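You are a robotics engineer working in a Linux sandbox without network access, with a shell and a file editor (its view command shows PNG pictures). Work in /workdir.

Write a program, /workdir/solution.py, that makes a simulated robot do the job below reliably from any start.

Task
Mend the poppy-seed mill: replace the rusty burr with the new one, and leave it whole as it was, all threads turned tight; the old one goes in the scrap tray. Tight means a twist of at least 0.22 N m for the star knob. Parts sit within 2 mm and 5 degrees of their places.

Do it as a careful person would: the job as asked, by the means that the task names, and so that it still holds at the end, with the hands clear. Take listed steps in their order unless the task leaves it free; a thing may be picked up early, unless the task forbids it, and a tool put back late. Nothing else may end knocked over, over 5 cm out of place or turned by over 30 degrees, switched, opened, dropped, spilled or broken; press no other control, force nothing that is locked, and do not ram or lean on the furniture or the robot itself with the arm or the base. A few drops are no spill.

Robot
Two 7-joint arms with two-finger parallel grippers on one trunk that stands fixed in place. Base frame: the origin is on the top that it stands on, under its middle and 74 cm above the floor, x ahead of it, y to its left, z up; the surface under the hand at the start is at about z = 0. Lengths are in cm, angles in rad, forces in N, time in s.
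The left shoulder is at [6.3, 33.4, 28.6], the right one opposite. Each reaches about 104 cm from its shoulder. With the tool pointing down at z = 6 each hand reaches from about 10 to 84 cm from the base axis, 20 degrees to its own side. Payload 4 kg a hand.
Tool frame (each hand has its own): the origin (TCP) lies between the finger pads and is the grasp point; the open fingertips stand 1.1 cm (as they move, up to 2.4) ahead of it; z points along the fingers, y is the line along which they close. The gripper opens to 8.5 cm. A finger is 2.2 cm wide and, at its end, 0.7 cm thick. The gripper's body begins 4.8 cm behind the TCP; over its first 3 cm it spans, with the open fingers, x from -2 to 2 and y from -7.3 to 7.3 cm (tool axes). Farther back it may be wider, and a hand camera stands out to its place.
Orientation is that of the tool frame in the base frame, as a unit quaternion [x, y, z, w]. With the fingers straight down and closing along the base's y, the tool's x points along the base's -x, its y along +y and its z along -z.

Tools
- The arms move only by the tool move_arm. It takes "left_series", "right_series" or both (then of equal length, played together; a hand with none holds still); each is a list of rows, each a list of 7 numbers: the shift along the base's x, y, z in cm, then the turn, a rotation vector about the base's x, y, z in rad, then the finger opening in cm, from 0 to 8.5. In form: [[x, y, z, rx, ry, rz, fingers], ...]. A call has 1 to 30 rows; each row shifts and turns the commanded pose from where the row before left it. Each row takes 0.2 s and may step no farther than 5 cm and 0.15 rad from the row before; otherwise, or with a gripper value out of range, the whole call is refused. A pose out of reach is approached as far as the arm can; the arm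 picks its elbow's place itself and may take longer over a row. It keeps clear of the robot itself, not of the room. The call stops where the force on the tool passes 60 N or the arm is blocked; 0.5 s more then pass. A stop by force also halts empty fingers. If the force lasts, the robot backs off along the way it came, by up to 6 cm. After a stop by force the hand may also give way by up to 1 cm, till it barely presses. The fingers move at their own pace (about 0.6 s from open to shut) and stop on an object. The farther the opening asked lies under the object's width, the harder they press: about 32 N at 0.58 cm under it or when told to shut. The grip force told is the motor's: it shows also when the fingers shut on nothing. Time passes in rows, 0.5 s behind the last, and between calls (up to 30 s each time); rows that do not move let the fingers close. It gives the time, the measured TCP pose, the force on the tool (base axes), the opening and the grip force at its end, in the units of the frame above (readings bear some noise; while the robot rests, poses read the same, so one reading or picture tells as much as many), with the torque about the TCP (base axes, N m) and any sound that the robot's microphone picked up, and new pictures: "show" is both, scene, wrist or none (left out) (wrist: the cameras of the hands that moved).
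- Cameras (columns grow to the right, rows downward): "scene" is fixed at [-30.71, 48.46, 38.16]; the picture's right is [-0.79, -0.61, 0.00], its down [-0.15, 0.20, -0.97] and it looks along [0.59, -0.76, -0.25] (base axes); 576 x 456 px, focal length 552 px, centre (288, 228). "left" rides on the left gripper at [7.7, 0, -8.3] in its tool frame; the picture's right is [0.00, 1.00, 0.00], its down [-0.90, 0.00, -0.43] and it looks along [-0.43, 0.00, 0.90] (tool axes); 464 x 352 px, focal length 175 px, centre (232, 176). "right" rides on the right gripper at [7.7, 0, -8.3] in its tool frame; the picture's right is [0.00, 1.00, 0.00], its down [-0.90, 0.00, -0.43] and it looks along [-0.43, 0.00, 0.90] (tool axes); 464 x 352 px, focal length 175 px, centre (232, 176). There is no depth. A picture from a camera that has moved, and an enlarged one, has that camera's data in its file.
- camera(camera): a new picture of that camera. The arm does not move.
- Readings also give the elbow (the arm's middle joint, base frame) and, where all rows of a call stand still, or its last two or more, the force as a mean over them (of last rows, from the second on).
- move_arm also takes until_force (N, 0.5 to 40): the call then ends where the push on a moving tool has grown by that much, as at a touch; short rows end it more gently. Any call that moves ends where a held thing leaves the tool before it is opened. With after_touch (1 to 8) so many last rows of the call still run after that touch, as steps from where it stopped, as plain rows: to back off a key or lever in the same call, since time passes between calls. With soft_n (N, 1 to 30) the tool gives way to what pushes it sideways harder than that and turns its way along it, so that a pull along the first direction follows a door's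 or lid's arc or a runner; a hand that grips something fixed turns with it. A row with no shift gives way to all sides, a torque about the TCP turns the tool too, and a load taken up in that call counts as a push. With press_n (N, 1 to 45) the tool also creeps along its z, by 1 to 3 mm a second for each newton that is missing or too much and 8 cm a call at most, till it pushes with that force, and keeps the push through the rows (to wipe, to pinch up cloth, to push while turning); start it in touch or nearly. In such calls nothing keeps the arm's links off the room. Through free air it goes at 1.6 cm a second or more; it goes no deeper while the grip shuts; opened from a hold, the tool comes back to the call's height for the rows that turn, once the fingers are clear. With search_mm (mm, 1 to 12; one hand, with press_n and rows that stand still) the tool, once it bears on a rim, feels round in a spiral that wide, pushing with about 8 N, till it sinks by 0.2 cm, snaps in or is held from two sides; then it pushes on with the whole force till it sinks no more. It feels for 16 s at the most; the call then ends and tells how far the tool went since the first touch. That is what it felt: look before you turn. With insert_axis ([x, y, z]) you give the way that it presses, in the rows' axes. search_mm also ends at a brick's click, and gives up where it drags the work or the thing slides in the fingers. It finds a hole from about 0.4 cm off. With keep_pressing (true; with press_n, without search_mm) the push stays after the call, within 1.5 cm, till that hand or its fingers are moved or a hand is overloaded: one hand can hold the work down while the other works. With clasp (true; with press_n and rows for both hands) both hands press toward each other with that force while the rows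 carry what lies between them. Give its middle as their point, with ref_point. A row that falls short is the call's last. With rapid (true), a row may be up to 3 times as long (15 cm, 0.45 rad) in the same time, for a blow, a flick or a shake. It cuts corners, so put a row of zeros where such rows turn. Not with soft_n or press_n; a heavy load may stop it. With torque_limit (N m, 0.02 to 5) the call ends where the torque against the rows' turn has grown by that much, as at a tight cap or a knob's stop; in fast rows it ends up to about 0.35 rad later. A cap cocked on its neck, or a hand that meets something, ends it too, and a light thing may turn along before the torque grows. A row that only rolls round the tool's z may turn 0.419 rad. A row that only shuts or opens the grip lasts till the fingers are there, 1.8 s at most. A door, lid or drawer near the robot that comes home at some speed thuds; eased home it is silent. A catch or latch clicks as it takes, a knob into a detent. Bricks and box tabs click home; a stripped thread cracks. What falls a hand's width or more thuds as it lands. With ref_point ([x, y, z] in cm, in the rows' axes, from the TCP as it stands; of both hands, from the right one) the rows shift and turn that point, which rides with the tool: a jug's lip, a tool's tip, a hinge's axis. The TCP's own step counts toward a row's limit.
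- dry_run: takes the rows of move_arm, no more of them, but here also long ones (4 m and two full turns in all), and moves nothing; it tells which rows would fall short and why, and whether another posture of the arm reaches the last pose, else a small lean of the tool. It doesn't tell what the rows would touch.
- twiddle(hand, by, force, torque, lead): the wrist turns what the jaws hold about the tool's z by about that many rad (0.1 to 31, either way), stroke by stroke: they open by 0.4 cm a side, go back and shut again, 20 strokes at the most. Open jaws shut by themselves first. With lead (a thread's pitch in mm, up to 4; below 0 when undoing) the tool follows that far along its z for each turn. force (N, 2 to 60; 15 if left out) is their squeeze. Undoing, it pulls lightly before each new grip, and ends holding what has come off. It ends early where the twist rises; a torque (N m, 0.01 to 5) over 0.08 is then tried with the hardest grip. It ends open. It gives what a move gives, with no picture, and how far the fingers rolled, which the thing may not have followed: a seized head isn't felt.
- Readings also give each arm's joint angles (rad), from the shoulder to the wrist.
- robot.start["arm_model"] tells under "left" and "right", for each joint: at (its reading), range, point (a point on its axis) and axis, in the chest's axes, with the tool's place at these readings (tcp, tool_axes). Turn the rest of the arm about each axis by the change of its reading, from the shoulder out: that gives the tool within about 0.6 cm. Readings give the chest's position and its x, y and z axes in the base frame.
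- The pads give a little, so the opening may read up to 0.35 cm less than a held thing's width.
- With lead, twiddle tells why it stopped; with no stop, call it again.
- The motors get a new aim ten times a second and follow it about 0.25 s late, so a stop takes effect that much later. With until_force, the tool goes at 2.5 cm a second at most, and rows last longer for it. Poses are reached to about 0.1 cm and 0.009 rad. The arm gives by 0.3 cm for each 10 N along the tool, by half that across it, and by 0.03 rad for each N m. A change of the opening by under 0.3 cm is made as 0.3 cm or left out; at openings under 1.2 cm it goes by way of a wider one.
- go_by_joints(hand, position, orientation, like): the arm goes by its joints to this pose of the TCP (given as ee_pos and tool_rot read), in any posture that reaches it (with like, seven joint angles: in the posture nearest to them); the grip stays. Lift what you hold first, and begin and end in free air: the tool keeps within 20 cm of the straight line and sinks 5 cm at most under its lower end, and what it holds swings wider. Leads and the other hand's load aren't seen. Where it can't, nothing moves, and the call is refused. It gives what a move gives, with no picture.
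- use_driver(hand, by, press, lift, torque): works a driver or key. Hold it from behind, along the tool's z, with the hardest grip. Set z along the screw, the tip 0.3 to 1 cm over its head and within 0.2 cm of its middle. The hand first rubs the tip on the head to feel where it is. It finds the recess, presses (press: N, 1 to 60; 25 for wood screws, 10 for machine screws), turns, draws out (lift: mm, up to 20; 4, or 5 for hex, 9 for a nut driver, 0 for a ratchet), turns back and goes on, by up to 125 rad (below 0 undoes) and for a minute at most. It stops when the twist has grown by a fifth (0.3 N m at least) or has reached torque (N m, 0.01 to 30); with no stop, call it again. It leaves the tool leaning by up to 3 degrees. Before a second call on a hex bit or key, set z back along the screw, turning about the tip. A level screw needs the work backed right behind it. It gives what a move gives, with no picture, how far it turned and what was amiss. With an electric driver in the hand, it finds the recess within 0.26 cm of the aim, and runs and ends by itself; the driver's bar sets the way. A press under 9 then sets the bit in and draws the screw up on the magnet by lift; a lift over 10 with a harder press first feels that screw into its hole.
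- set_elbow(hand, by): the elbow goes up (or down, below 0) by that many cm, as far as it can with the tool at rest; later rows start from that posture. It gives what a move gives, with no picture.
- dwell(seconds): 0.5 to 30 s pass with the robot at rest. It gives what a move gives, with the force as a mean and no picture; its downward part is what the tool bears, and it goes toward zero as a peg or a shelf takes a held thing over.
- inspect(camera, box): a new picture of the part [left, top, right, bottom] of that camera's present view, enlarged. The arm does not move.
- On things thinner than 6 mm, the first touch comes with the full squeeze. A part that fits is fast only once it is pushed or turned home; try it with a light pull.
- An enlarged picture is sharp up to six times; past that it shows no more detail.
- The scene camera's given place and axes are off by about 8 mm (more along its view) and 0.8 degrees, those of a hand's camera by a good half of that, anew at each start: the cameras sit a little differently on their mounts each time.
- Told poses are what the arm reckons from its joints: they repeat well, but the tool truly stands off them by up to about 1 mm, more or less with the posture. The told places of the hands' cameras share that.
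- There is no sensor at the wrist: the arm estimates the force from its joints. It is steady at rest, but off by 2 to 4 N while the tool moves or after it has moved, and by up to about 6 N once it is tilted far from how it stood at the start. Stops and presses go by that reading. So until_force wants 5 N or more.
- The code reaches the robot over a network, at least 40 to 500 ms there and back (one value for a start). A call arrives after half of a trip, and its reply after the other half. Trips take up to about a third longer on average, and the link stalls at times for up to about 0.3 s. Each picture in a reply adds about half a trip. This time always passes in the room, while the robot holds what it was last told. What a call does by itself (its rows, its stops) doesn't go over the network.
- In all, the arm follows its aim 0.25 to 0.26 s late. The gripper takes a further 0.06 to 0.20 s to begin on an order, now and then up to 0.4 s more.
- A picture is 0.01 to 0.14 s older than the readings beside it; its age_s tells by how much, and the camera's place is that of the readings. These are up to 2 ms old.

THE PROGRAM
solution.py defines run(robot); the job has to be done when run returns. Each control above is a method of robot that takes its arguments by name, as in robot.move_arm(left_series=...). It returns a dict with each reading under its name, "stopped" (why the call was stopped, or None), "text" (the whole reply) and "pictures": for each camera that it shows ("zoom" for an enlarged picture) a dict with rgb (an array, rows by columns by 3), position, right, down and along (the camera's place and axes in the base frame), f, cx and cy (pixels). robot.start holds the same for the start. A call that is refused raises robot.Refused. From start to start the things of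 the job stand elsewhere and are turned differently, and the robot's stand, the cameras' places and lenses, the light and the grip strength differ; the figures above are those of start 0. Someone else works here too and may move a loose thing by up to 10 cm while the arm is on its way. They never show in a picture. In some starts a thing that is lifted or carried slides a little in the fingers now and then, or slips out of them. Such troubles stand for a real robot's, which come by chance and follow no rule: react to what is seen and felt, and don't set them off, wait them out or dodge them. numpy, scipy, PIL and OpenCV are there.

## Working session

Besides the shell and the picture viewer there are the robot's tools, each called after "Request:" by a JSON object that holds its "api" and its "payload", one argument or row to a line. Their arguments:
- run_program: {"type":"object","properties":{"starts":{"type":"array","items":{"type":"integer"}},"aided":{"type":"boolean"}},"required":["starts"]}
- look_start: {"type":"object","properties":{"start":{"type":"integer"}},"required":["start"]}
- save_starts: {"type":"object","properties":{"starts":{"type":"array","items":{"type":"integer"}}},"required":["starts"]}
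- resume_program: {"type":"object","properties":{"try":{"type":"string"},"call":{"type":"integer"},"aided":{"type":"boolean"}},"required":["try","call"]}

Start 0 reads:
clock: 0.0
left_ee_pos: [45.97, 0.18, 39.59]
left_tool_rot: [0.0, 1.0, 0.0, 0.0]
left_ft_force: [0.0, 0.0, 0.0]
left_ft_torque: [0.0, 0.0, 0.0]
left_gripper_width: 8.51
left_finger_force: 0.0
left_joint angles: [0.696, 0.515, 0.026, 0.885, -0.012, 1.742, 2.464]
left_elbow: [22.2, 20.09, 65.2]
right_ee_pos: [43.49, -51.9, 38.51]
right_tool_rot: [-0.001, 1.0, 0.0, -0.001]
right_ft_force: [0.0, 0.0, 0.0]
right_ft_torque: [0.0, 0.0, 0.0]
right_gripper_width: 8.51
right_finger_force: 0.0
right_joint angles: [0.075, 0.291, 0.777, 1.333, -0.202, 1.597, -2.466]
right_elbow: [18.5, -32.82, 68.82]
chest position: [0.01, -0.01, 28.58]
chest axes: [[1.0, 0.0, 0.0], [0.0, 1.0, 0.0], [0.0, 0.0, 1.0]]
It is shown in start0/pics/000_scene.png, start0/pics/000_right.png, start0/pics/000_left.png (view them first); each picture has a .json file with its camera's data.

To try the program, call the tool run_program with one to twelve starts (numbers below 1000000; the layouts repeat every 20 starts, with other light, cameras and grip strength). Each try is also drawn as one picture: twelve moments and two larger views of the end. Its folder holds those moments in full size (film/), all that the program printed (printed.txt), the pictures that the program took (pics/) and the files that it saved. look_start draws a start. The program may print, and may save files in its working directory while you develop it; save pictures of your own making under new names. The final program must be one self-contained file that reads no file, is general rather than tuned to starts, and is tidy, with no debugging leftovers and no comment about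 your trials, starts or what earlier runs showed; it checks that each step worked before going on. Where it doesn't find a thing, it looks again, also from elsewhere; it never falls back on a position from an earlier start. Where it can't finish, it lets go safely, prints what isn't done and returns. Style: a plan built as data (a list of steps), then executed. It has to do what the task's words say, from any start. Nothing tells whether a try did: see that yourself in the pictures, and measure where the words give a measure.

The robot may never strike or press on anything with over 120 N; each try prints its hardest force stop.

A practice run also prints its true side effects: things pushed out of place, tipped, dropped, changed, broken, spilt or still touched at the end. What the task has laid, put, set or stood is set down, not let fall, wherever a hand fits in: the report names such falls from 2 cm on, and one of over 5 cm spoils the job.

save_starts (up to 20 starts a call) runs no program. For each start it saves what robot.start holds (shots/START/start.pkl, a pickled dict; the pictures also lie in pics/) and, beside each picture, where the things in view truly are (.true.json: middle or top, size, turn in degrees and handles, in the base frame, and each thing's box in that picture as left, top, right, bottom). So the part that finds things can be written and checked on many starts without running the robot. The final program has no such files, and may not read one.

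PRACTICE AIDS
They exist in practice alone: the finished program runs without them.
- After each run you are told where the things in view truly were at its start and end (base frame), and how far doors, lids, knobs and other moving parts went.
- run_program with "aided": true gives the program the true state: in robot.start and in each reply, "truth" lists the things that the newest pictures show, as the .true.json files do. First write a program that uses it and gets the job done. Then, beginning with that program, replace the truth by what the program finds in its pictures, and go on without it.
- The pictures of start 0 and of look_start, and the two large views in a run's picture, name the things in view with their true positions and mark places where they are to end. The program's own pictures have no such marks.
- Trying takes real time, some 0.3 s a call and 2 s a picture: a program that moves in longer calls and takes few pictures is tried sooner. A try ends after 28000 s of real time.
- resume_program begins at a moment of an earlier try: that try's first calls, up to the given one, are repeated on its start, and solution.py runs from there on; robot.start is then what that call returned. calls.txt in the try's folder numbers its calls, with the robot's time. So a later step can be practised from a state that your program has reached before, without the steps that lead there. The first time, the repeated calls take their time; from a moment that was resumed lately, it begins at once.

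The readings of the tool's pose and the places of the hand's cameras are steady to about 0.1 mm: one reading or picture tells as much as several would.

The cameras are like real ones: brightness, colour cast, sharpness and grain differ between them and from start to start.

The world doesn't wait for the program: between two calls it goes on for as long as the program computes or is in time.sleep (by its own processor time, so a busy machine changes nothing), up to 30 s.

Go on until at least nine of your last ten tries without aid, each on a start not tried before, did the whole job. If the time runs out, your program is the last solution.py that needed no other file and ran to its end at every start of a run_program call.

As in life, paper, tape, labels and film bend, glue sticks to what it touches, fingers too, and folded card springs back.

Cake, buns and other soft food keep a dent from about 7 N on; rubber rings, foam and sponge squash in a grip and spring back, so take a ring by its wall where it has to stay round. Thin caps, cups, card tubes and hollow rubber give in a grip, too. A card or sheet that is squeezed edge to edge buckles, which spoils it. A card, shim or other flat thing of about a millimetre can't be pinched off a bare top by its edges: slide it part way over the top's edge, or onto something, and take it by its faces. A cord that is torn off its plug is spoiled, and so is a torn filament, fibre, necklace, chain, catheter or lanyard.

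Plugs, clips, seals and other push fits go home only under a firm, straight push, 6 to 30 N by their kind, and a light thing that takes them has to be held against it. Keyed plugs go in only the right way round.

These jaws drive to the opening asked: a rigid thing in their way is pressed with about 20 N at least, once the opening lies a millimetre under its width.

```bash
cd /workdir; ls -laR . | head -50; for f in start0/pics/*.json; do echo $f; cat $f; echo; done; nproc; python3 -V; free -g
```

```text
.:
total 16
drwxr-xr-x  4 agent agent 4096 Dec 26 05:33 .
drwxr-xr-x 22 root  root  4096 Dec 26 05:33 ..
drwxr-xr-x  2 agent agent 4096 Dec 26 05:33 pics
drwxr-xr-x  3 agent agent 4096 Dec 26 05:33 start0

./pics:
total 8
drwxr-xr-x 2 agent agent 4096 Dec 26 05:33 .
drwxr-xr-x 4 agent agent 4096 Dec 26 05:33 ..

./start0:
total 12
drwxr-xr-x 3 agent agent 4096 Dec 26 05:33 .
drwxr-xr-x 4 agent agent 4096 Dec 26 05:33 ..
drwxr-xr-x 2 agent agent 4096 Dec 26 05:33 pics

./start0/pics:
total 872
drwxr-xr-x 2 agent agent   4096 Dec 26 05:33 .
drwxr-xr-x 3 agent agent   4096 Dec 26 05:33 ..
-rw-r--r-- 1 agent agent    191 Jan  1  1970 000_left.json
-rw-r--r-- 1 agent agent 241692 Jan  1  1970 000_left.png
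-rw-r--r-- 1 agent agent    195 Jan  1  1970 000_right.json
-rw-r--r-- 1 agent agent 213535 Jan  1  1970 000_right.png
-rw-r--r-- 1 agent agent    197 Jan  1  1970 000_scene.json
-rw-r--r-- 1 agent agent 409165 Jan  1  1970 000_scene.png
start0/pics/000_left.json
{"position": [38.29, 0.18, 47.86], "right": [0.0004, 1.0, 0.0004], "down": [0.9026, -0.0006, 0.4303], "along": [0.4303, 0.0002, -0.9026], "f": 174.9, "cx": 232.0, "cy": 176.0, "age_s": 0.023}
start0/pics/000_right.json
{"position": [35.75, -51.87, 46.75], "right": [-0.0004, 1.0, -0.0005], "down": [0.9031, 0.0006, 0.4295], "along": [0.4295, -0.0003, -0.9031], "f": 174.9, "cx": 232.0, "cy": 176.0, "age_s": 0.026}
start0/pics/000_scene.json
{"position": [-30.71, 48.46, 38.16], "right": [-0.7892, -0.6142, 0.0], "down": [-0.1535, 0.1972, -0.9683], "along": [0.5947, -0.7641, -0.2499], "f": 552.5, "cx": 288.0, "cy": 228.0, "age_s": 0.113}
2
Python 3.13.15
               total        used        free      shared  buff/cache   available
Mem:               3           0           3           0           0           3
Swap:              0           0           0
```

View /workdir/start0/pics/000_scene.png

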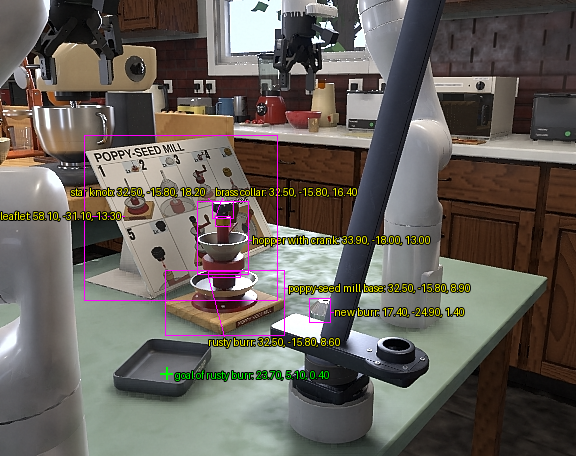

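View /workdir/start0/pics/000_right.png

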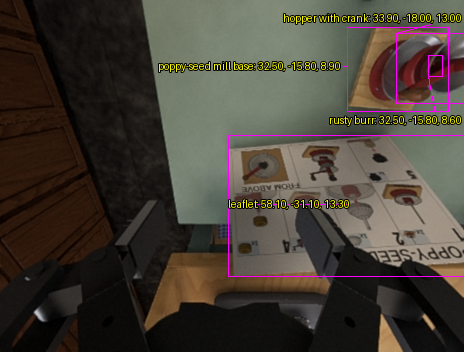

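View /workdir/start0/pics/000_left.png

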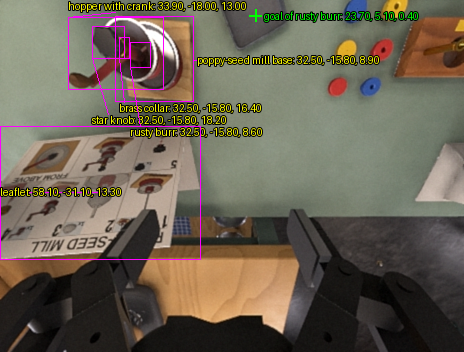

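Request:
{"api": "save_starts", "payload": {
  "starts": [0,1,2,3,4,5,6,7,8,9,10,11,12,13,14,15,16,17,18,19]
}}

```text
shots/0: start.pkl, pics/000_scene.true.json, pics/000_right.true.json, pics/000_left.true.json
shots/1: start.pkl, pics/000_scene.true.json, pics/000_right.true.json, pics/000_left.true.json
shots/2: start.pkl, pics/000_scene.true.json, pics/000_right.true.json, pics/000_left.true.json
shots/3: start.pkl, pics/000_scene.true.json, pics/000_right.true.json, pics/000_left.true.json
shots/4: start.pkl, pics/000_scene.true.json, pics/000_right.true.json, pics/000_left.true.json
shots/5: start.pkl, pics/000_scene.true.json, pics/000_right.true.json, pics/000_left.true.json
shots/6: start.pkl, pics/000_scene.true.json, pics/000_right.true.json, pics/000_left.true.json
shots/7: start.pkl, pics/000_scene.true.json, pics/000_right.true.json, pics/000_left.true.json
shots/8: start.pkl, pics/000_scene.true.json, pics/000_right.true.json, pics/000_left.true.json
shots/9: start.pkl, pics/000_scene.true.json, pics/000_right.true.json, pics/000_left.true.json
shots/10: start.pkl, pics/000_scene.true.json, pics/000_right.true.json, pics/000_left.true.json
shots/11: start.pkl, pics/000_scene.true.json, pics/000_right.true.json, pics/000_left.true.json
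shots/12: start.pkl, pics/000_scene.true.json, pics/000_right.true.json, pics/000_left.true.json
shots/13: start.pkl, pics/000_scene.true.json, pics/000_right.true.json, pics/000_left.true.json
shots/14: start.pkl, pics/000_scene.true.json, pics/000_right.true.json, pics/000_left.true.json
shots/15: start.pkl, pics/000_scene.true.json, pics/000_right.true.json, pics/000_left.true.json
shots/16: start.pkl, pics/000_scene.true.json, pics/000_right.true.json, pics/000_left.true.json
shots/17: start.pkl, pics/000_scene.true.json, pics/000_right.true.json, pics/000_left.true.json
shots/18: start.pkl, pics/000_scene.true.json, pics/000_right.true.json, pics/000_left.true.json
shots/19: start.pkl, pics/000_scene.true.json, pics/000_right.true.json, pics/000_left.true.json
```

```bash
cd /workdir; ls -R shots | head -40; cat shots/0/pics/*.true.json; python3 -c "
import pickle
d=pickle.load(open('shots/0/start.pkl','rb'))
for k,v in d.items():
    if k!='pictures': print(k,repr(v))
print({k:list(v) for k,v in d['pictures'].items()})
"; pip list 2>/dev/null
```

```text
shots:
0
1
10
11
12
13
14
15
16
17
18
19
2
3
4
5
6
7
8
9

shots/0:
pics
start.pkl

shots/0/pics:
000_left.json
000_left.png
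000_left.true.json
000_right.json
000_right.png
000_right.true.json
000_scene.json
000_scene.png
000_scene.true.json

shots/1:
pics
start.pkl
{"time_s": 0.0, "things": [{"name": "poppy-seed mill base", "centre": [32.5, -15.8, 8.9], "size": [15.0, 15.0, 17.8], "yaw": -94.0, "tilt": 0, "foot_top_z": [0.0, 17.8], "box": [115, 16, 193, 101]}, {"name": "new burr", "centre": [17.4, -24.9, 1.4], "size": [5.6, 5.5, 2.8], "yaw": -127.0, "tilt": 0, "foot_top_z": [0.0, 2.8]}, {"name": "hopper with crank", "centre": [33.9, -18.0, 13.0], "size": [13.8, 8.4, 9.6], "yaw": -59.0, "tilt": 0, "foot_top_z": [8.2, 17.8], "box": [68, 17, 163, 89]}, {"name": "brass collar", "centre": [32.5, -15.8, 16.4], "size": [2.6, 2.5, 1.2], "yaw": -94.0, "tilt": 0, "foot_top_z": [15.8, 17.0], "box": [119, 37, 129, 58]}, {"name": "star knob", "centre": [32.5, -15.8, 18.2], "size": [3.4, 3.4, 2.5], "yaw": -94.0, "tilt": 0, "foot_top_z": [17.0, 19.5], "box": [92, 26, 124, 58]}, {"name": "rusty burr", "centre": [32.5, -15.8, 8.6], "size": [5.6, 5.5, 2.8], "yaw": -94.0, "tilt": 0, "foot_top_z": [7.2, 10.0], "box": [130, 42, 150, 67]}, {"name": "scrap", "top": [23.7, 5.1, 0.4], "size": [10.9, 9.4], "yaw": -65.0}, {"name": "leaflet", "centre": [58.1, -31.1, 13.3], "size": [42.0, 19.3, 26.5], "yaw": -84.0, "tilt": 0, "foot_top_z": [0.0, 26.5], "box": [0, 126, 200, 259]}]}{"time_s": 0.0, "things": [{"name": "poppy-seed mill base", "centre": [32.5, -15.8, 8.9], "size": [15.0, 15.0, 17.8], "yaw": -94.0, "tilt": 0, "foot_top_z": [0.0, 17.8], "box": [347, 27, 448, 111]}, {"name": "new burr", "centre": [17.4, -24.9, 1.4], "size": [5.6, 5.5, 2.8], "yaw": -127.0, "tilt": 0, "foot_top_z": [0.0, 2.8]}, {"name": "hopper with crank", "centre": [33.9, -18.0, 13.0], "size": [13.8, 8.4, 9.6], "yaw": -59.0, "tilt": 0, "foot_top_z":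 [8.2, 17.8], "box": [396, 33, 464, 103]}, {"name": "brass collar", "centre": [32.5, -15.8, 16.4], "size": [2.6, 2.5, 1.2], "yaw": -94.0, "tilt": 0, "foot_top_z": [15.8, 17.0]}, {"name": "star knob", "centre": [32.5, -15.8, 18.2], "size": [3.4, 3.4, 2.5], "yaw": -94.0, "tilt": 0, "foot_top_z": [17.0, 19.5]}, {"name": "rusty burr", "centre": [32.5, -15.8, 8.6], "size": [5.6, 5.5, 2.8], "yaw": -94.0, "tilt": 0, "foot_top_z": [7.2, 10.0], "box": [428, 55, 442, 76]}, {"name": "scrap", "top": [23.7, 5.1, 0.4], "size": [10.9, 9.4], "yaw": -65.0}, {"name": "leaflet", "centre": [58.1, -31.1, 13.3], "size": [42.0, 19.3, 26.5], "yaw": -84.0, "tilt": 0, "foot_top_z": [0.0, 26.5], "box": [228, 135, 464, 276]}]}{"time_s": 0.0, "things": [{"name": "poppy-seed mill base", "centre": [32.5, -15.8, 8.9], "size": [15.0, 15.0, 17.8], "yaw": -94.0, "tilt": 0, "foot_top_z": [0.0, 17.8], "box": [165, 270, 284, 335]}, {"name": "new burr", "centre": [17.4, -24.9, 1.4], "size": [5.6, 5.5, 2.8], "yaw": -127.0, "tilt": 0, "foot_top_z": [0.0, 2.8], "box": [309, 298, 330, 322]}, {"name": "hopper with crank", "centre": [33.9, -18.0, 13.0], "size": [13.8, 8.4, 9.6], "yaw": -59.0, "tilt": 0, "foot_top_z": [8.2, 17.8], "box": [197, 201, 248, 274]}, {"name": "brass collar", "centre": [32.5, -15.8, 16.4], "size": [2.6, 2.5, 1.2], "yaw": -94.0, "tilt": 0, "foot_top_z": [15.8, 17.0], "box": [215, 216, 230, 226]}, {"name": "star knob", "centre": [32.5, -15.8, 18.2], "size": [3.4, 3.4, 2.5], "yaw": -94.0, "tilt": 0, "foot_top_z": [17.0, 19.5], "box": [212, 201, 233, 218]}, {"name": "rusty burr", "centre": [32.5, -15.8, 8.6], "size": [5.6, 5.5, 2.8], "yaw": -94.0, "tilt": 0, "foot_top_z": [7.2, 10.0], "box": [208, 271, 240, 277]}, {"name": "scrap", "top": [23.7, 5.1, 0.4], "size": [10.9, 9.4], "yaw": -65.0}, {"name":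 "leaflet", "centre": [58.1, -31.1, 13.3], "size": [42.0, 19.3, 26.5], "yaw": -84.0, "tilt": 0, "foot_top_z": [0.0, 26.5], "box": [84, 135, 277, 300]}]}stopped None
text 'clock: 0.0\nleft_ee_pos: [45.97, 0.18, 39.59]\nleft_tool_rot: [0.0, 1.0, 0.0, 0.0]\nleft_ft_force: [0.0, 0.0, 0.0]\nleft_ft_torque: [0.0, 0.0, 0.0]\nleft_gripper_width: 8.51\nleft_finger_force: 0.0\nleft_joint angles: [0.696, 0.515, 0.026, 0.885, -0.012, 1.742, 2.464]\nleft_elbow: [22.2, 20.09, 65.2]\nright_ee_pos: [43.49, -51.9, 38.51]\nright_tool_rot: [-0.001, 1.0, 0.0, -0.001]\nright_ft_force: [0.0, 0.0, 0.0]\nright_ft_torque: [0.0, 0.0, 0.0]\nright_gripper_width: 8.51\nright_finger_force: 0.0\nright_joint angles: [0.075, 0.291, 0.777, 1.333, -0.202, 1.597, -2.466]\nright_elbow: [18.5, -32.82, 68.82]\nchest position: [0.01, -0.01, 28.58]\nchest axes: [[1.0, 0.0, 0.0], [0.0, 1.0, 0.0], [0.0, 0.0, 1.0]]'
clock 0.0
left_ee_pos [45.97, 0.18, 39.59]
left_tool_rot [0.0, 1.0, 0.0, 0.0]
left_ft_force [0.0, 0.0, 0.0]
left_ft_torque [0.0, 0.0, 0.0]
left_gripper_width 8.51
left_finger_force 0.0
left_joint angles [0.696, 0.515, 0.026, 0.885, -0.012, 1.742, 2.464]
left_elbow [22.2, 20.09, 65.2]
right_ee_pos [43.49, -51.9, 38.51]
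right_tool_rot [-0.001, 1.0, 0.0, -0.001]
right_ft_force [0.0, 0.0, 0.0]
right_ft_torque [0.0, 0.0, 0.0]
right_gripper_width 8.51
right_finger_force 0.0
right_joint angles [0.075, 0.291, 0.777, 1.333, -0.202, 1.597, -2.466]
right_elbow [18.5, -32.82, 68.82]
chest position [0.01, -0.01, 28.58]
chest axes [[1.0, 0.0, 0.0], [0.0, 1.0, 0.0], [0.0, 0.0, 1.0]]
arm_model {'left': {'at': [0.69708, 0.51487, 0.02583, 0.88453, -0.01274, 1.74254, 2.46423], 'range': [[-3.05433, 3.05433], [-2.19911, 2.19911], [-3.05433, 3.05433], [0.03491, 2.53073], [-3.05433, 3.05433], [-2.04204, 2.04204], [-3.05433, 3.05433]], 'point': [[6.0, 33.0, -12.83], [6.35, 33.41, 0.0], [14.7, 27.25, 18.31], [22.24, 20.1, 36.62], [37.85, 6.74, 40.16], [45.98, 0.19, 41.97], [45.97, 0.18, 25.23]], 'axis': [[0.0, 0.0, -1.0], [0.642, 0.7667, 0.0], [0.3776, -0.3162, 0.8703], [0.6246, 0.7809, 0.0127], [0.7681, -0.6172, 0.1706], [0.6263, 0.7795, 0.0001], [-0.0001, 0.0002, -1.0]], 'slides': [False, False, False, False, False, False, False], 'tcp': [45.97, 0.18, 11.02], 'tool_axes': [[-1.0, -0.0005, 0.0001], [-0.0005, 1.0, 0.0002], [-0.0001, 0.0002, -1.0]]}, 'right': {'at': [0.07575, 0.29147, 0.7772, 1.33273, -0.20176, 1.59785, -2.46615], 'range': [[-3.05433, 3.05433], [-2.19911, 2.19911], [-3.05433, 3.05433], [0.03491, 2.53073], [-3.05433, 3.05433], [-2.04204, 2.04204], [-3.05433, 3.05433]], 'point': [[6.0, -33.0, -12.83], [6.04, -33.54, 0.0], [12.12, -33.71, 20.15], [18.54, -32.77, 40.18], [35.21, -45.3, 40.6], [43.49, -51.89, 40.89], [43.48, -51.89, 24.14]], 'axis': [[0.0, 0.0, 1.0], [-0.0756, 0.9971, 0.0], [-0.2866, -0.0217, -0.9578], [0.6158, 0.7617, -0.2015], [-0.7808, 0.6242, -0.0267], [0.6244, 0.7811, -0.0012], [0.001, 0.0007, 1.0]], 'slides': [False, False, False, False, False, False, False], 'tcp': [43.47, -51.9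, 9.94], 'tool_axes': [[-1.0, -0.0011, 0.001], [-0.0011, 1.0, -0.0007], [-0.001, -0.0007, -1.0]]}}
{'scene': ['position', 'right', 'down', 'along', 'f', 'cx', 'cy', 'age_s', 'rgb'], 'right': ['position', 'right', 'down', 'along', 'f', 'cx', 'cy', 'age_s', 'rgb'], 'left': ['position', 'right', 'down', 'along', 'f', 'cx', 'cy', 'age_s', 'rgb']}
```

```bash
cd /workdir; mkdir -p my; cat > my/summ.py <<'E'
import json,pickle,numpy as np
from PIL import Image
for s in range(20):
    d=pickle.load(open(f'shots/{s}/start.pkl','rb'))
    t=json.load(open(f'shots/{s}/pics/000_scene.true.json'))['things']
    print(s,d['left_ee_pos'],d['right_ee_pos'],d['chest position'],d['pictures']['scene']['position'],d['pictures']['scene']['f'],d['pictures']['left']['f'],d['pictures']['right']['f'])
    for x in t: print('    ',x['name'],x.get('centre',x.get('top')),x['size'],x['yaw'],x.get('foot_top_z'), 'box' in x)
for k in range(2):
    W=Image.new('RGB',(576*4,456*3))
    for i in range(10):
        W.paste(Image.open(f'shots/{k*10+i}/pics/000_scene.png'),(576*(i%4),456*(i//4)))
    W.save(f'my/scenes{k}.png')
E
python3 my/summ.py
```

```text
0 [45.97, 0.18, 39.59] [43.49, -51.9, 38.51] [0.01, -0.01, 28.58] [-30.71  48.46  38.16] 552.5 174.9 174.9
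     poppy-seed mill base [32.5, -15.8, 8.9] [15.0, 15.0, 17.8] -94.0 [0.0, 17.8] True
     new burr [17.4, -24.9, 1.4] [5.6, 5.5, 2.8] -127.0 [0.0, 2.8] True
     hopper with crank [33.9, -18.0, 13.0] [13.8, 8.4, 9.6] -59.0 [8.2, 17.8] True
     brass collar [32.5, -15.8, 16.4] [2.6, 2.5, 1.2] -94.0 [15.8, 17.0] True
     star knob [32.5, -15.8, 18.2] [3.4, 3.4, 2.5] -94.0 [17.0, 19.5] True
     rusty burr [32.5, -15.8, 8.6] [5.6, 5.5, 2.8] -94.0 [7.2, 10.0] True
     scrap [23.7, 5.1, 0.4] [10.9, 9.4] -65.0 None False
     leaflet [58.1, -31.1, 13.3] [42.0, 19.3, 26.5] -84.0 [0.0, 26.5] True
1 [45.95, 1.27, 39.93] [32.81, -32.16, 38.4] [-0.0, -0.01, 28.59] [-75.96  57.75  72.16] 626.4 174.9 174.9
     poppy-seed mill base [27.3, -9.5, 8.9] [15.0, 15.0, 17.8] -125.0 [0.0, 17.8] True
     new burr [11.3, -15.8, 1.4] [5.6, 5.5, 2.8] 104.0 [0.0, 2.8] True
     hopper with crank [27.3, -12.1, 13.0] [13.8, 8.4, 9.6] -90.0 [8.2, 17.8] True
     brass collar [27.3, -9.5, 16.4] [2.6, 2.5, 1.2] -125.0 [15.8, 17.0] True
     star knob [27.3, -9.5, 18.2] [3.4, 3.4, 2.5] -125.0 [17.0, 19.5] True
     rusty burr [27.2, -9.5, 8.6] [5.6, 5.5, 2.8] -125.0 [7.2, 10.0] True
     scrap [31.8, 12.4, 0.4] [10.9, 9.4] -52.0 None False
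     leaflet [52.7, -38.6, 13.3] [42.0, 19.3, 26.5] -84.0 [0.0, 26.5] True
     scrap tray [31.8, 12.4, 1.1] [11.5, 10.0, 2.2] -52.0 [0.0, 2.2] True
2 [54.22, 2.34, 35.44] [28.75, -24.28, 42.86] [0.03, 0.01, 28.58] [ -75.76 -128.64   55.53] 626.4 174.9 174.9
     poppy-seed mill base [16.4, -9.9, 8.9] [15.0, 15.0, 17.8] -75.0 [0.0, 17.8] True
     new burr [36.6, -8.4, 1.4] [5.6, 5.5, 2.8] 106.0 [0.0, 2.8] True
     hopper with crank [18.4, -11.6, 13.0] [13.8, 8.4, 9.6] -40.0 [8.2, 17.8] True
     brass collar [16.4, -9.9, 16.4] [2.6, 2.5, 1.2] -75.0 [15.8, 17.0] True
     star knob [16.4, -9.9, 18.2] [3.4, 3.4, 2.5] -75.0 [17.0, 19.5] True
     rusty burr [16.4, -9.9, 8.6] [5.6, 5.5, 2.8] -75.0 [7.2, 10.0] True
     scrap [29.6, 14.0, 0.4] [10.9, 9.4] -115.0 None False
     leaflet [55.4, -21.2, 13.3] [42.0, 19.3, 26.5] -90.0 [0.0, 26.5] True
     scrap tray [29.6, 14.0, 1.1] [11.5, 10.0, 2.2] -115.0 [0.0, 2.2] True
3 [34.09, 16.02, 43.58] [35.17, -13.38, 41.51] [0.01, -0.01, 28.57] [ -24.86 -119.09   53.63] 626.4 174.9 174.9
     poppy-seed mill base [37.0, 3.4, 8.9] [15.0, 15.0, 17.8] -77.0 [0.0, 17.8] True
     new burr [20.8, -23.7, 1.4] [5.6, 5.5, 2.8] -132.0 [0.0, 2.8] True
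     hopper with crank [38.9, 1.7, 13.0] [13.8, 8.4, 9.6] -42.0 [8.2, 17.8] True
     brass collar [37.0, 3.4, 16.4] [2.6, 2.5, 1.2] -77.0 [15.8, 17.0] True
     star knob [37.0, 3.4, 18.2] [3.4, 3.4, 2.5] -77.0 [17.0, 19.5] True
     rusty burr [37.0, 3.4, 8.6] [5.6, 5.5, 2.8] -77.0 [7.2, 10.0] True
     scrap [14.8, 2.5, 0.4] [10.9, 9.4] -5.0 None False
     leaflet [63.2, -22.2, 13.3] [42.0, 19.3, 26.5] -94.0 [0.0, 26.5] True
4 [45.44, 7.04, 41.99] [46.09, -28.82, 35.91] [0.02, -0.0, 28.58] [-20.25 137.46  58.95] 626.4 174.9 174.9
     poppy-seed mill base [31.8, -5.7, 8.9] [15.0, 15.0, 17.8] -93.0 [0.0, 17.8] True
     new burr [28.9, -20.2, 1.4] [5.6, 5.5, 2.8] -7.0 [0.0, 2.8] True
     hopper with crank [33.2, -7.9, 13.0] [13.8, 8.4, 9.6] -58.0 [8.2, 17.8] True
     brass collar [31.8, -5.7, 16.4] [2.6, 2.5, 1.2] -93.0 [15.8, 17.0] True
     star knob [31.8, -5.7, 18.2] [3.4, 3.4, 2.5] -93.0 [17.0, 19.5] True
     rusty burr [31.8, -5.7, 8.6] [5.6, 5.5, 2.8] -93.0 [7.2, 10.0] True
     scrap [25.8, 13.8, 0.4] [10.9, 9.4] -71.0 None False
     leaflet [60.3, -33.1, 13.3] [42.0, 19.3, 26.5] -103.0 [0.0, 26.5] True
5 [35.14, 29.62, 41.23] [45.27, -7.82, 39.52] [-0.0, 0.02, 28.59] [-65.06 -93.73  59.95] 626.4 174.9 174.9
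     poppy-seed mill base [39.0, 9.7, 8.9] [15.0, 15.0, 17.8] -113.0 [0.0, 17.8] True
     new burr [11.7, 2.9, 1.4] [5.6, 5.5, 2.8] -82.0 [0.0, 2.8] True
     hopper with crank [39.6, 7.1, 13.0] [13.8, 8.4, 9.6] -78.0 [8.2, 17.8] True
     brass collar [39.0, 9.7, 16.4] [2.6, 2.5, 1.2] -113.0 [15.8, 17.0] True
     star knob [39.0, 9.7, 18.2] [3.4, 3.4, 2.5] -113.0 [17.0, 19.5] True
     rusty burr [39.0, 9.7, 8.6] [5.6, 5.5, 2.8] -113.0 [7.2, 10.0] True
     scrap [19.5, 14.3, 0.4] [10.9, 9.4] -96.0 None False
     leaflet [53.0, -33.0, 13.3] [42.0, 19.3, 26.5] -105.0 [0.0, 26.5] True
     red airlock cap [32.5, 36.0, 0.7] [4.0, 3.9, 1.4] -90.0 [0.0, 1.4] True
     blue bung [32.5, 43.0, 1.3] [3.8, 3.6, 2.6] -90.0 [0.0, 2.6] True
     yellow airlock cap [25.5, 36.0, 0.7] [4.0, 3.9, 1.4] -90.0 [0.0, 1.4] True
     red bung [25.5, 43.0, 1.3] [3.8, 3.6, 2.6] -90.0 [0.0, 2.6] False
     blue airlock cap [18.5, 36.0, 0.7] [4.0, 3.9, 1.4] -90.0 [0.0, 1.4] True
6 [33.73, 16.75, 44.1] [41.19, -20.46, 36.93] [0.0, -0.01, 28.59] [-40.13 -72.89 105.03] 626.4 174.9 174.9
     poppy-seed mill base [20.7, -1.2, 8.9] [15.0, 15.0, 17.8] -86.0 [0.0, 17.8] True
     new burr [29.6, -17.1, 1.4] [5.6, 5.5, 2.8] -82.0 [0.0, 2.8] False
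     hopper with crank [22.3, -3.3, 13.0] [13.8, 8.4, 9.6] -51.0 [8.2, 17.8] True
     brass collar [20.7, -1.2, 16.4] [2.6, 2.5, 1.2] -86.0 [15.8, 17.0] True
     star knob [20.7, -1.2, 18.2] [3.4, 3.4, 2.5] -86.0 [17.0, 19.5] True
     rusty burr [20.7, -1.2, 8.6] [5.6, 5.5, 2.8] -86.0 [7.2, 10.0] True
     scrap [18.5, 22.4, 0.4] [10.9, 9.4] -101.0 None False
     leaflet [52.0, -27.0, 13.3] [42.0, 19.3, 26.5] -102.0 [0.0, 26.5] True
7 [34.78, 14.35, 45.49] [41.89, -18.98, 36.56] [-0.01, 0.01, 28.58] [ 0.33 76.63 36.39] 555.1 174.9 174.9
     poppy-seed mill base [31.7, -2.3, 8.9] [15.0, 15.0, 17.8] -77.0 [0.0, 17.8] True
     new burr [29.5, -20.5, 1.4] [5.6, 5.5, 2.8] 101.0 [0.0, 2.8] True
     hopper with crank [33.6, -4.1, 13.0] [13.8, 8.4, 9.6] -42.0 [8.2, 17.8] True
     brass collar [31.7, -2.3, 16.4] [2.6, 2.5, 1.2] -77.0 [15.8, 17.0] True
     star knob [31.7, -2.3, 18.2] [3.4, 3.4, 2.5] -77.0 [17.0, 19.5] True
     rusty burr [31.7, -2.3, 8.6] [5.6, 5.5, 2.8] -77.0 [7.2, 10.0] True
     scrap [18.0, 15.6, 0.4] [10.9, 9.4] -112.0 None False
     leaflet [59.9, -28.0, 13.3] [42.0, 19.3, 26.5] -94.0 [0.0, 26.5] True
8 [36.34, 9.67, 42.8] [31.96, -19.82, 43.68] [-0.02, -0.0, 28.59] [-36.65  55.9   48.11] 544.8 174.9 174.9
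     poppy-seed mill base [32.9, -3.7, 8.9] [15.0, 15.0, 17.8] -85.0 [0.0, 17.8] True
     new burr [17.5, -10.8, 1.4] [5.6, 5.5, 2.8] -84.0 [0.0, 2.8] True
     hopper with crank [34.6, -5.7, 13.0] [13.8, 8.4, 9.6] -50.0 [8.2, 17.8] True
     brass collar [32.9, -3.7, 16.4] [2.6, 2.5, 1.2] -85.0 [15.8, 17.0] True
     star knob [32.9, -3.7, 18.2] [3.4, 3.4, 2.5] -85.0 [17.0, 19.5] True
     rusty burr [32.9, -3.7, 8.6] [5.6, 5.5, 2.8] -85.0 [7.2, 10.0] True
     scrap [11.3, 11.3, 0.4] [10.9, 9.4] -96.0 None False
     leaflet [55.7, -10.7, 13.3] [42.0, 19.3, 26.5] -93.0 [0.0, 26.5] True
9 [45.81, 4.12, 37.28] [32.87, -32.14, 43.58] [0.02, 0.01, 28.56] [-65.52  73.88  39.61] 626.4 174.9 174.9
     poppy-seed mill base [20.2, -9.3, 8.9] [15.0, 15.0, 17.8] -72.0 [0.0, 17.8] True
     new burr [36.0, -22.5, 1.4] [5.6, 5.5, 2.8] -21.0 [0.0, 2.8] False
     hopper with crank [22.3, -10.8, 13.0] [13.8, 8.4, 9.6] -37.0 [8.2, 17.8] True
     brass collar [20.2, -9.3, 16.4] [2.6, 2.5, 1.2] -72.0 [15.8, 17.0] True
     star knob [20.2, -9.3, 18.2] [3.4, 3.4, 2.5] -72.0 [17.0, 19.5] True
     rusty burr [20.2, -9.3, 8.6] [5.6, 5.5, 2.8] -72.0 [7.2, 10.0] True
     scrap [21.8, 12.2, 0.4] [10.9, 9.4] -69.0 None False
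     leaflet [55.6, -21.8, 13.3] [42.0, 19.3, 26.5] -83.0 [0.0, 26.5] True
     scrap tray [21.8, 12.2, 1.1] [11.5, 10.0, 2.2] -69.0 [0.0, 2.2] True
10 [36.71, 8.11, 32.54] [35.33, -29.44, 37.09] [0.0, -0.02, 28.58] [-29.63  52.25  54.61] 603.1 174.9 174.9
     poppy-seed mill base [20.9, -5.5, 8.9] [15.0, 15.0, 17.8] -57.0 [0.0, 17.8] True
     new burr [29.2, -28.3, 1.4] [5.6, 5.5, 2.8] -173.0 [0.0, 2.8] True
     hopper with crank [23.3, -6.5, 13.0] [13.8, 8.4, 9.6] -22.0 [8.2, 17.8] True
     brass collar [20.9, -5.5, 16.4] [2.6, 2.5, 1.2] -57.0 [15.8, 17.0] True
     star knob [20.9, -5.5, 18.2] [3.4, 3.4, 2.5] -57.0 [17.0, 19.5] True
     rusty burr [20.9, -5.5, 8.6] [5.6, 5.5, 2.8] -57.0 [7.2, 10.0] True
     scrap [23.9, 13.4, 0.4] [10.9, 9.4] -90.0 None False
     leaflet [46.7, -16.4, 13.3] [42.0, 19.3, 26.5] -90.0 [0.0, 26.5] True
     scrap tray [23.9, 13.4, 1.1] [11.5, 10.0, 2.2] -90.0 [0.0, 2.2] True
     red airlock cap [37.5, 36.0, 0.7] [4.0, 3.9, 1.4] -90.0 [0.0, 1.4] False
     yellow airlock cap [30.5, 36.0, 0.7] [4.0, 3.9, 1.4] -90.0 [0.0, 1.4] False
     blue airlock cap [23.5, 36.0, 0.7] [4.0, 3.9, 1.4] -90.0 [0.0, 1.4] False
11 [44.78, 52.79, 36.34] [37.62, -1.17, 44.25] [0.0, 0.01, 28.58] [-80.51 -59.    67.67] 626.4 174.9 174.9
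     poppy-seed mill base [17.0, 5.6, 8.9] [15.0, 15.0, 17.8] -107.0 [0.0, 17.8] True
     new burr [34.1, 9.9, 1.4] [5.6, 5.5, 2.8] 158.0 [0.0, 2.8] True
     hopper with crank [17.8, 3.2, 13.0] [13.8, 8.4, 9.6] -72.0 [8.2, 17.8] True
     brass collar [17.0, 5.6, 16.4] [2.6, 2.5, 1.2] -107.0 [15.8, 17.0] True
     star knob [17.0, 5.6, 18.2] [3.4, 3.4, 2.5] -107.0 [17.0, 19.5] True
     rusty burr [17.0, 5.6, 8.6] [5.6, 5.5, 2.8] -107.0 [7.2, 10.0] True
     scrap [27.4, 28.3, 0.4] [10.9, 9.4] -90.0 None False
     blue bung [37.5, 53.0, 1.3] [3.8, 3.6, 2.6] -90.0 [0.0, 2.6] True
     red airlock cap [37.5, 46.0, 0.7] [4.0, 3.9, 1.4] -90.0 [0.0, 1.4] True
     red bung [30.5, 53.0, 1.3] [3.8, 3.6, 2.6] -90.0 [0.0, 2.6] False
     yellow airlock cap [30.5, 46.0, 0.7] [4.0, 3.9, 1.4] -90.0 [0.0, 1.4] True
     yellow bung [23.5, 53.0, 1.3] [3.8, 3.6, 2.6] -90.0 [0.0, 2.6] False
     blue airlock cap [23.5, 46.0, 0.7] [4.0, 3.9, 1.4] -90.0 [0.0, 1.4] False
     yeast trial stand [30.5, 74.0, 4.9] [31.0, 10.0, 9.8] -90.0 [0.0, 9.8] True
     leaflet [56.6, -20.4, 13.3] [42.0, 19.3, 26.5] -101.0 [0.0, 26.5] True
12 [35.51, 12.36, 40.68] [32.65, -18.66, 43.83] [-0.01, 0.01, 28.6] [ 98.7  -13.57  39.95] 626.4 174.9 174.9
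     poppy-seed mill base [20.2, 3.8, 8.9] [15.0, 15.0, 17.8] 97.0 [0.0, 17.8] True
     new burr [0.3, -14.2, 1.4] [5.6, 5.5, 2.8] 123.0 [0.0, 2.8] True
     hopper with crank [18.4, 5.7, 13.0] [13.8, 8.4, 9.6] 132.0 [8.2, 17.8] True
     brass collar [20.2, 3.8, 16.4] [2.6, 2.5, 1.2] 97.0 [15.8, 17.0] True
     star knob [20.2, 3.8, 18.2] [3.4, 3.4, 2.5] 97.0 [17.0, 19.5] True
     rusty burr [20.2, 3.8, 8.6] [5.6, 5.5, 2.8] 97.0 [7.2, 10.0] True
     scrap [13.5, -22.9, 0.4] [10.9, 9.4] 123.0 None False
13 [37.38, -4.67, 45.39] [39.95, -48.3, 40.47] [-0.02, -0.01, 28.59] [-55.23  76.62  54.63] 626.4 174.9 174.9
     poppy-seed mill base [13.9, -12.3, 8.9] [15.0, 15.0, 17.8] -103.0 [0.0, 17.8] True
     new burr [30.0, -12.1, 1.4] [5.6, 5.5, 2.8] 90.0 [0.0, 2.8] True
     hopper with crank [14.9, -14.7, 13.0] [13.8, 8.4, 9.6] -68.0 [8.2, 17.8] True
     brass collar [13.9, -12.3, 16.4] [2.6, 2.5, 1.2] -103.0 [15.8, 17.0] True
     star knob [13.9, -12.3, 18.2] [3.4, 3.4, 2.5] -103.0 [17.0, 19.5] True
     rusty burr [13.9, -12.3, 8.6] [5.6, 5.5, 2.8] -103.0 [7.2, 10.0] True
     scrap [25.5, 7.4, 0.4] [10.9, 9.4] -66.0 None False
     leaflet [51.9, -28.7, 13.3] [42.0, 19.3, 26.5] -84.0 [0.0, 26.5] True
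14 [40.23, 22.24, 36.52] [44.24, -12.54, 32.58] [-0.01, -0.01, 28.57] [  -9.51 -110.52   51.47] 626.4 174.9 174.9
     poppy-seed mill base [25.5, 1.0, 8.9] [15.0, 15.0, 17.8] -92.0 [0.0, 17.8] True
     new burr [26.8, -16.5, 1.4] [5.6, 5.5, 2.8] 82.0 [0.0, 2.8] True
     hopper with crank [26.9, -1.2, 13.0] [13.8, 8.4, 9.6] -57.0 [8.2, 17.8] True
     brass collar [25.5, 1.0, 16.4] [2.6, 2.5, 1.2] -92.0 [15.8, 17.0] True
     star knob [25.5, 1.0, 18.2] [3.4, 3.4, 2.5] -92.0 [17.0, 19.5] True
     rusty burr [25.5, 1.0, 8.6] [5.6, 5.5, 2.8] -92.0 [7.2, 10.0] True
     scrap [32.4, 17.5, 0.4] [10.9, 9.4] -88.0 None False
     leaflet [59.6, -11.7, 13.3] [42.0, 19.3, 26.5] -91.0 [0.0, 26.5] True
     scrap tray [32.4, 17.5, 1.1] [11.5, 10.0, 2.2] -88.0 [0.0, 2.2] True
     red airlock cap [32.5, 41.0, 0.7] [4.0, 3.9, 1.4] -90.0 [0.0, 1.4] True
     yellow airlock cap [25.5, 41.0, 0.7] [4.0, 3.9, 1.4] -90.0 [0.0, 1.4] False
     blue bung [32.5, 48.0, 1.3] [3.8, 3.6, 2.6] -90.0 [0.0, 2.6] False
15 [35.88, 11.36, 39.6] [31.44, -20.68, 40.15] [0.01, -0.0, 28.58] [  6.44 145.98  68.29] 626.4 174.9 174.9
     poppy-seed mill base [19.4, -5.6, 8.9] [15.0, 15.0, 17.8] -120.0 [0.0, 17.8] True
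     new burr [41.4, -5.9, 1.4] [5.6, 5.5, 2.8] -134.0 [0.0, 2.8] True
     hopper with crank [19.7, -8.2, 13.0] [13.8, 8.4, 9.6] -85.0 [8.2, 17.8] True
     brass collar [19.5, -5.7, 16.4] [2.6, 2.5, 1.2] -120.0 [15.8, 17.0] True
     star knob [19.4, -5.6, 18.2] [3.4, 3.4, 2.5] -120.0 [17.0, 19.5] True
     rusty burr [19.4, -5.6, 8.6] [5.6, 5.5, 2.8] -120.0 [7.2, 10.0] True
     scrap [23.2, 16.8, 0.4] [10.9, 9.4] -93.0 None False
     scrap tray [23.2, 16.8, 1.1] [11.5, 10.0, 2.2] -93.0 [0.0, 2.2] True
     leaflet [61.0, -24.2, 13.3] [42.0, 19.3, 26.5] -103.0 [0.0, 26.5] True
16 [37.02, 6.38, 42.12] [33.24, -31.82, 37.43] [-0.01, -0.01, 28.58] [ -13.29 -166.54   61.35] 626.4 174.9 174.9
     poppy-seed mill base [32.4, -8.9, 8.9] [15.0, 15.0, 17.8] -67.0 [0.0, 17.8] True
     new burr [18.9, -27.6, 1.4] [5.6, 5.5, 2.8] 171.0 [0.0, 2.8] True
     hopper with crank [34.6, -10.3, 13.0] [13.8, 8.4, 9.6] -32.0 [8.2, 17.8] True
     brass collar [32.4, -8.9, 16.4] [2.6, 2.5, 1.2] -67.0 [15.8, 17.0] True
     star knob [32.4, -8.9, 18.2] [3.4, 3.4, 2.5] -67.0 [17.0, 19.5] True
     rusty burr [32.4, -8.9, 8.6] [5.6, 5.5, 2.8] -67.0 [7.2, 10.0] True
     scrap [22.4, 11.4, 0.4] [10.9, 9.4] -74.0 None False
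     leaflet [62.8, -23.9, 13.3] [42.0, 19.3, 26.5] -82.0 [0.0, 26.5] True
     scrap tray [22.4, 11.4, 1.1] [11.5, 10.0, 2.2] -74.0 [0.0, 2.2] True
17 [37.5, -1.76, 45.61] [36.74, -50.74, 38.73] [0.01, 0.01, 28.58] [-51.93  69.    60.84] 626.4 174.9 174.9
     poppy-seed mill base [26.9, -13.5, 8.9] [15.0, 15.0, 17.8] -107.0 [0.0, 17.8] True
     new burr [31.8, -31.4, 1.4] [5.6, 5.5, 2.8] -63.0 [0.0, 2.8] True
     hopper with crank [27.7, -16.0, 13.0] [13.8, 8.4, 9.6] -72.0 [8.2, 17.8] True
     brass collar [26.9, -13.5, 16.4] [2.6, 2.5, 1.2] -107.0 [15.8, 17.0] True
     star knob [26.9, -13.5, 18.2] [3.4, 3.4, 2.5] -107.0 [17.0, 19.5] True
     rusty burr [26.9, -13.5, 8.6] [5.6, 5.5, 2.8] -107.0 [7.2, 10.0] True
     scrap [24.4, 9.5, 0.4] [10.9, 9.4] -59.0 None False
     leaflet [51.7, -25.8, 13.3] [42.0, 19.3, 26.5] -80.0 [0.0, 26.5] True
18 [36.25, 10.07, 41.55] [31.72, -20.21, 43.56] [-0.01, 0.0, 28.6] [ -9.78 -14.48 107.48] 475.1 174.9 174.9
     poppy-seed mill base [23.6, -6.0, 8.9] [15.0, 15.0, 17.8] -102.0 [0.0, 17.8] True
     new burr [7.8, -16.7, 1.4] [5.6, 5.5, 2.8] 138.0 [0.0, 2.8] True
     hopper with crank [24.7, -8.4, 13.0] [13.8, 8.4, 9.6] -67.0 [8.2, 17.8] True
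     brass collar [23.6, -6.0, 16.4] [2.6, 2.5, 1.2] -102.0 [15.8, 17.0] False
     star knob [23.6, -6.0, 18.2] [3.4, 3.4, 2.5] -102.0 [17.0, 19.5] True
     rusty burr [23.6, -6.0, 8.6] [5.6, 5.5, 2.8] -102.0 [7.2, 10.0] True
     scrap [20.0, 14.0, 0.4] [10.9, 9.4] -86.0 None False
     leaflet [47.0, -22.4, 13.3] [42.0, 19.3, 26.5] -89.0 [0.0, 26.5] True
     scrap tray [20.0, 14.0, 1.1] [11.5, 10.0, 2.2] -86.0 [0.0, 2.2] True
19 [44.62, 11.13, 32.55] [34.05, -15.9, 44.81] [-0.01, -0.0, 28.58] [-42.23  47.74  35.3 ] 626.4 174.9 174.9
     poppy-seed mill base [22.4, -2.6, 8.9] [15.0, 15.0, 17.8] -105.0 [0.0, 17.8] True
     new burr [32.8, -20.3, 1.4] [5.6, 5.5, 2.8] -18.0 [0.0, 2.8] True
     hopper with crank [23.3, -5.0, 13.0] [13.8, 8.4, 9.6] -70.0 [8.2, 17.8] True
     brass collar [22.4, -2.6, 16.4] [2.6, 2.5, 1.2] -105.0 [15.8, 17.0] True
     star knob [22.4, -2.6, 18.2] [3.4, 3.4, 2.5] -105.0 [17.0, 19.5] True
     rusty burr [22.4, -2.6, 8.6] [5.6, 5.5, 2.8] -105.0 [7.2, 10.0] True
     scrap [30.9, 14.8, 0.4] [10.9, 9.4] -98.0 None False
     scrap tray [30.9, 14.8, 1.1] [11.5, 10.0, 2.2] -98.0 [0.0, 2.2] True
     leaflet [56.8, -17.5, 13.3] [42.0, 19.3, 26.5] -84.0 [0.0, 26.5] True
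     red airlock cap [37.5, 36.0, 0.7] [4.0, 3.9, 1.4] -90.0 [0.0, 1.4] False
     yellow airlock cap [30.5, 36.0, 0.7] [4.0, 3.9, 1.4] -90.0 [0.0, 1.4] False
```

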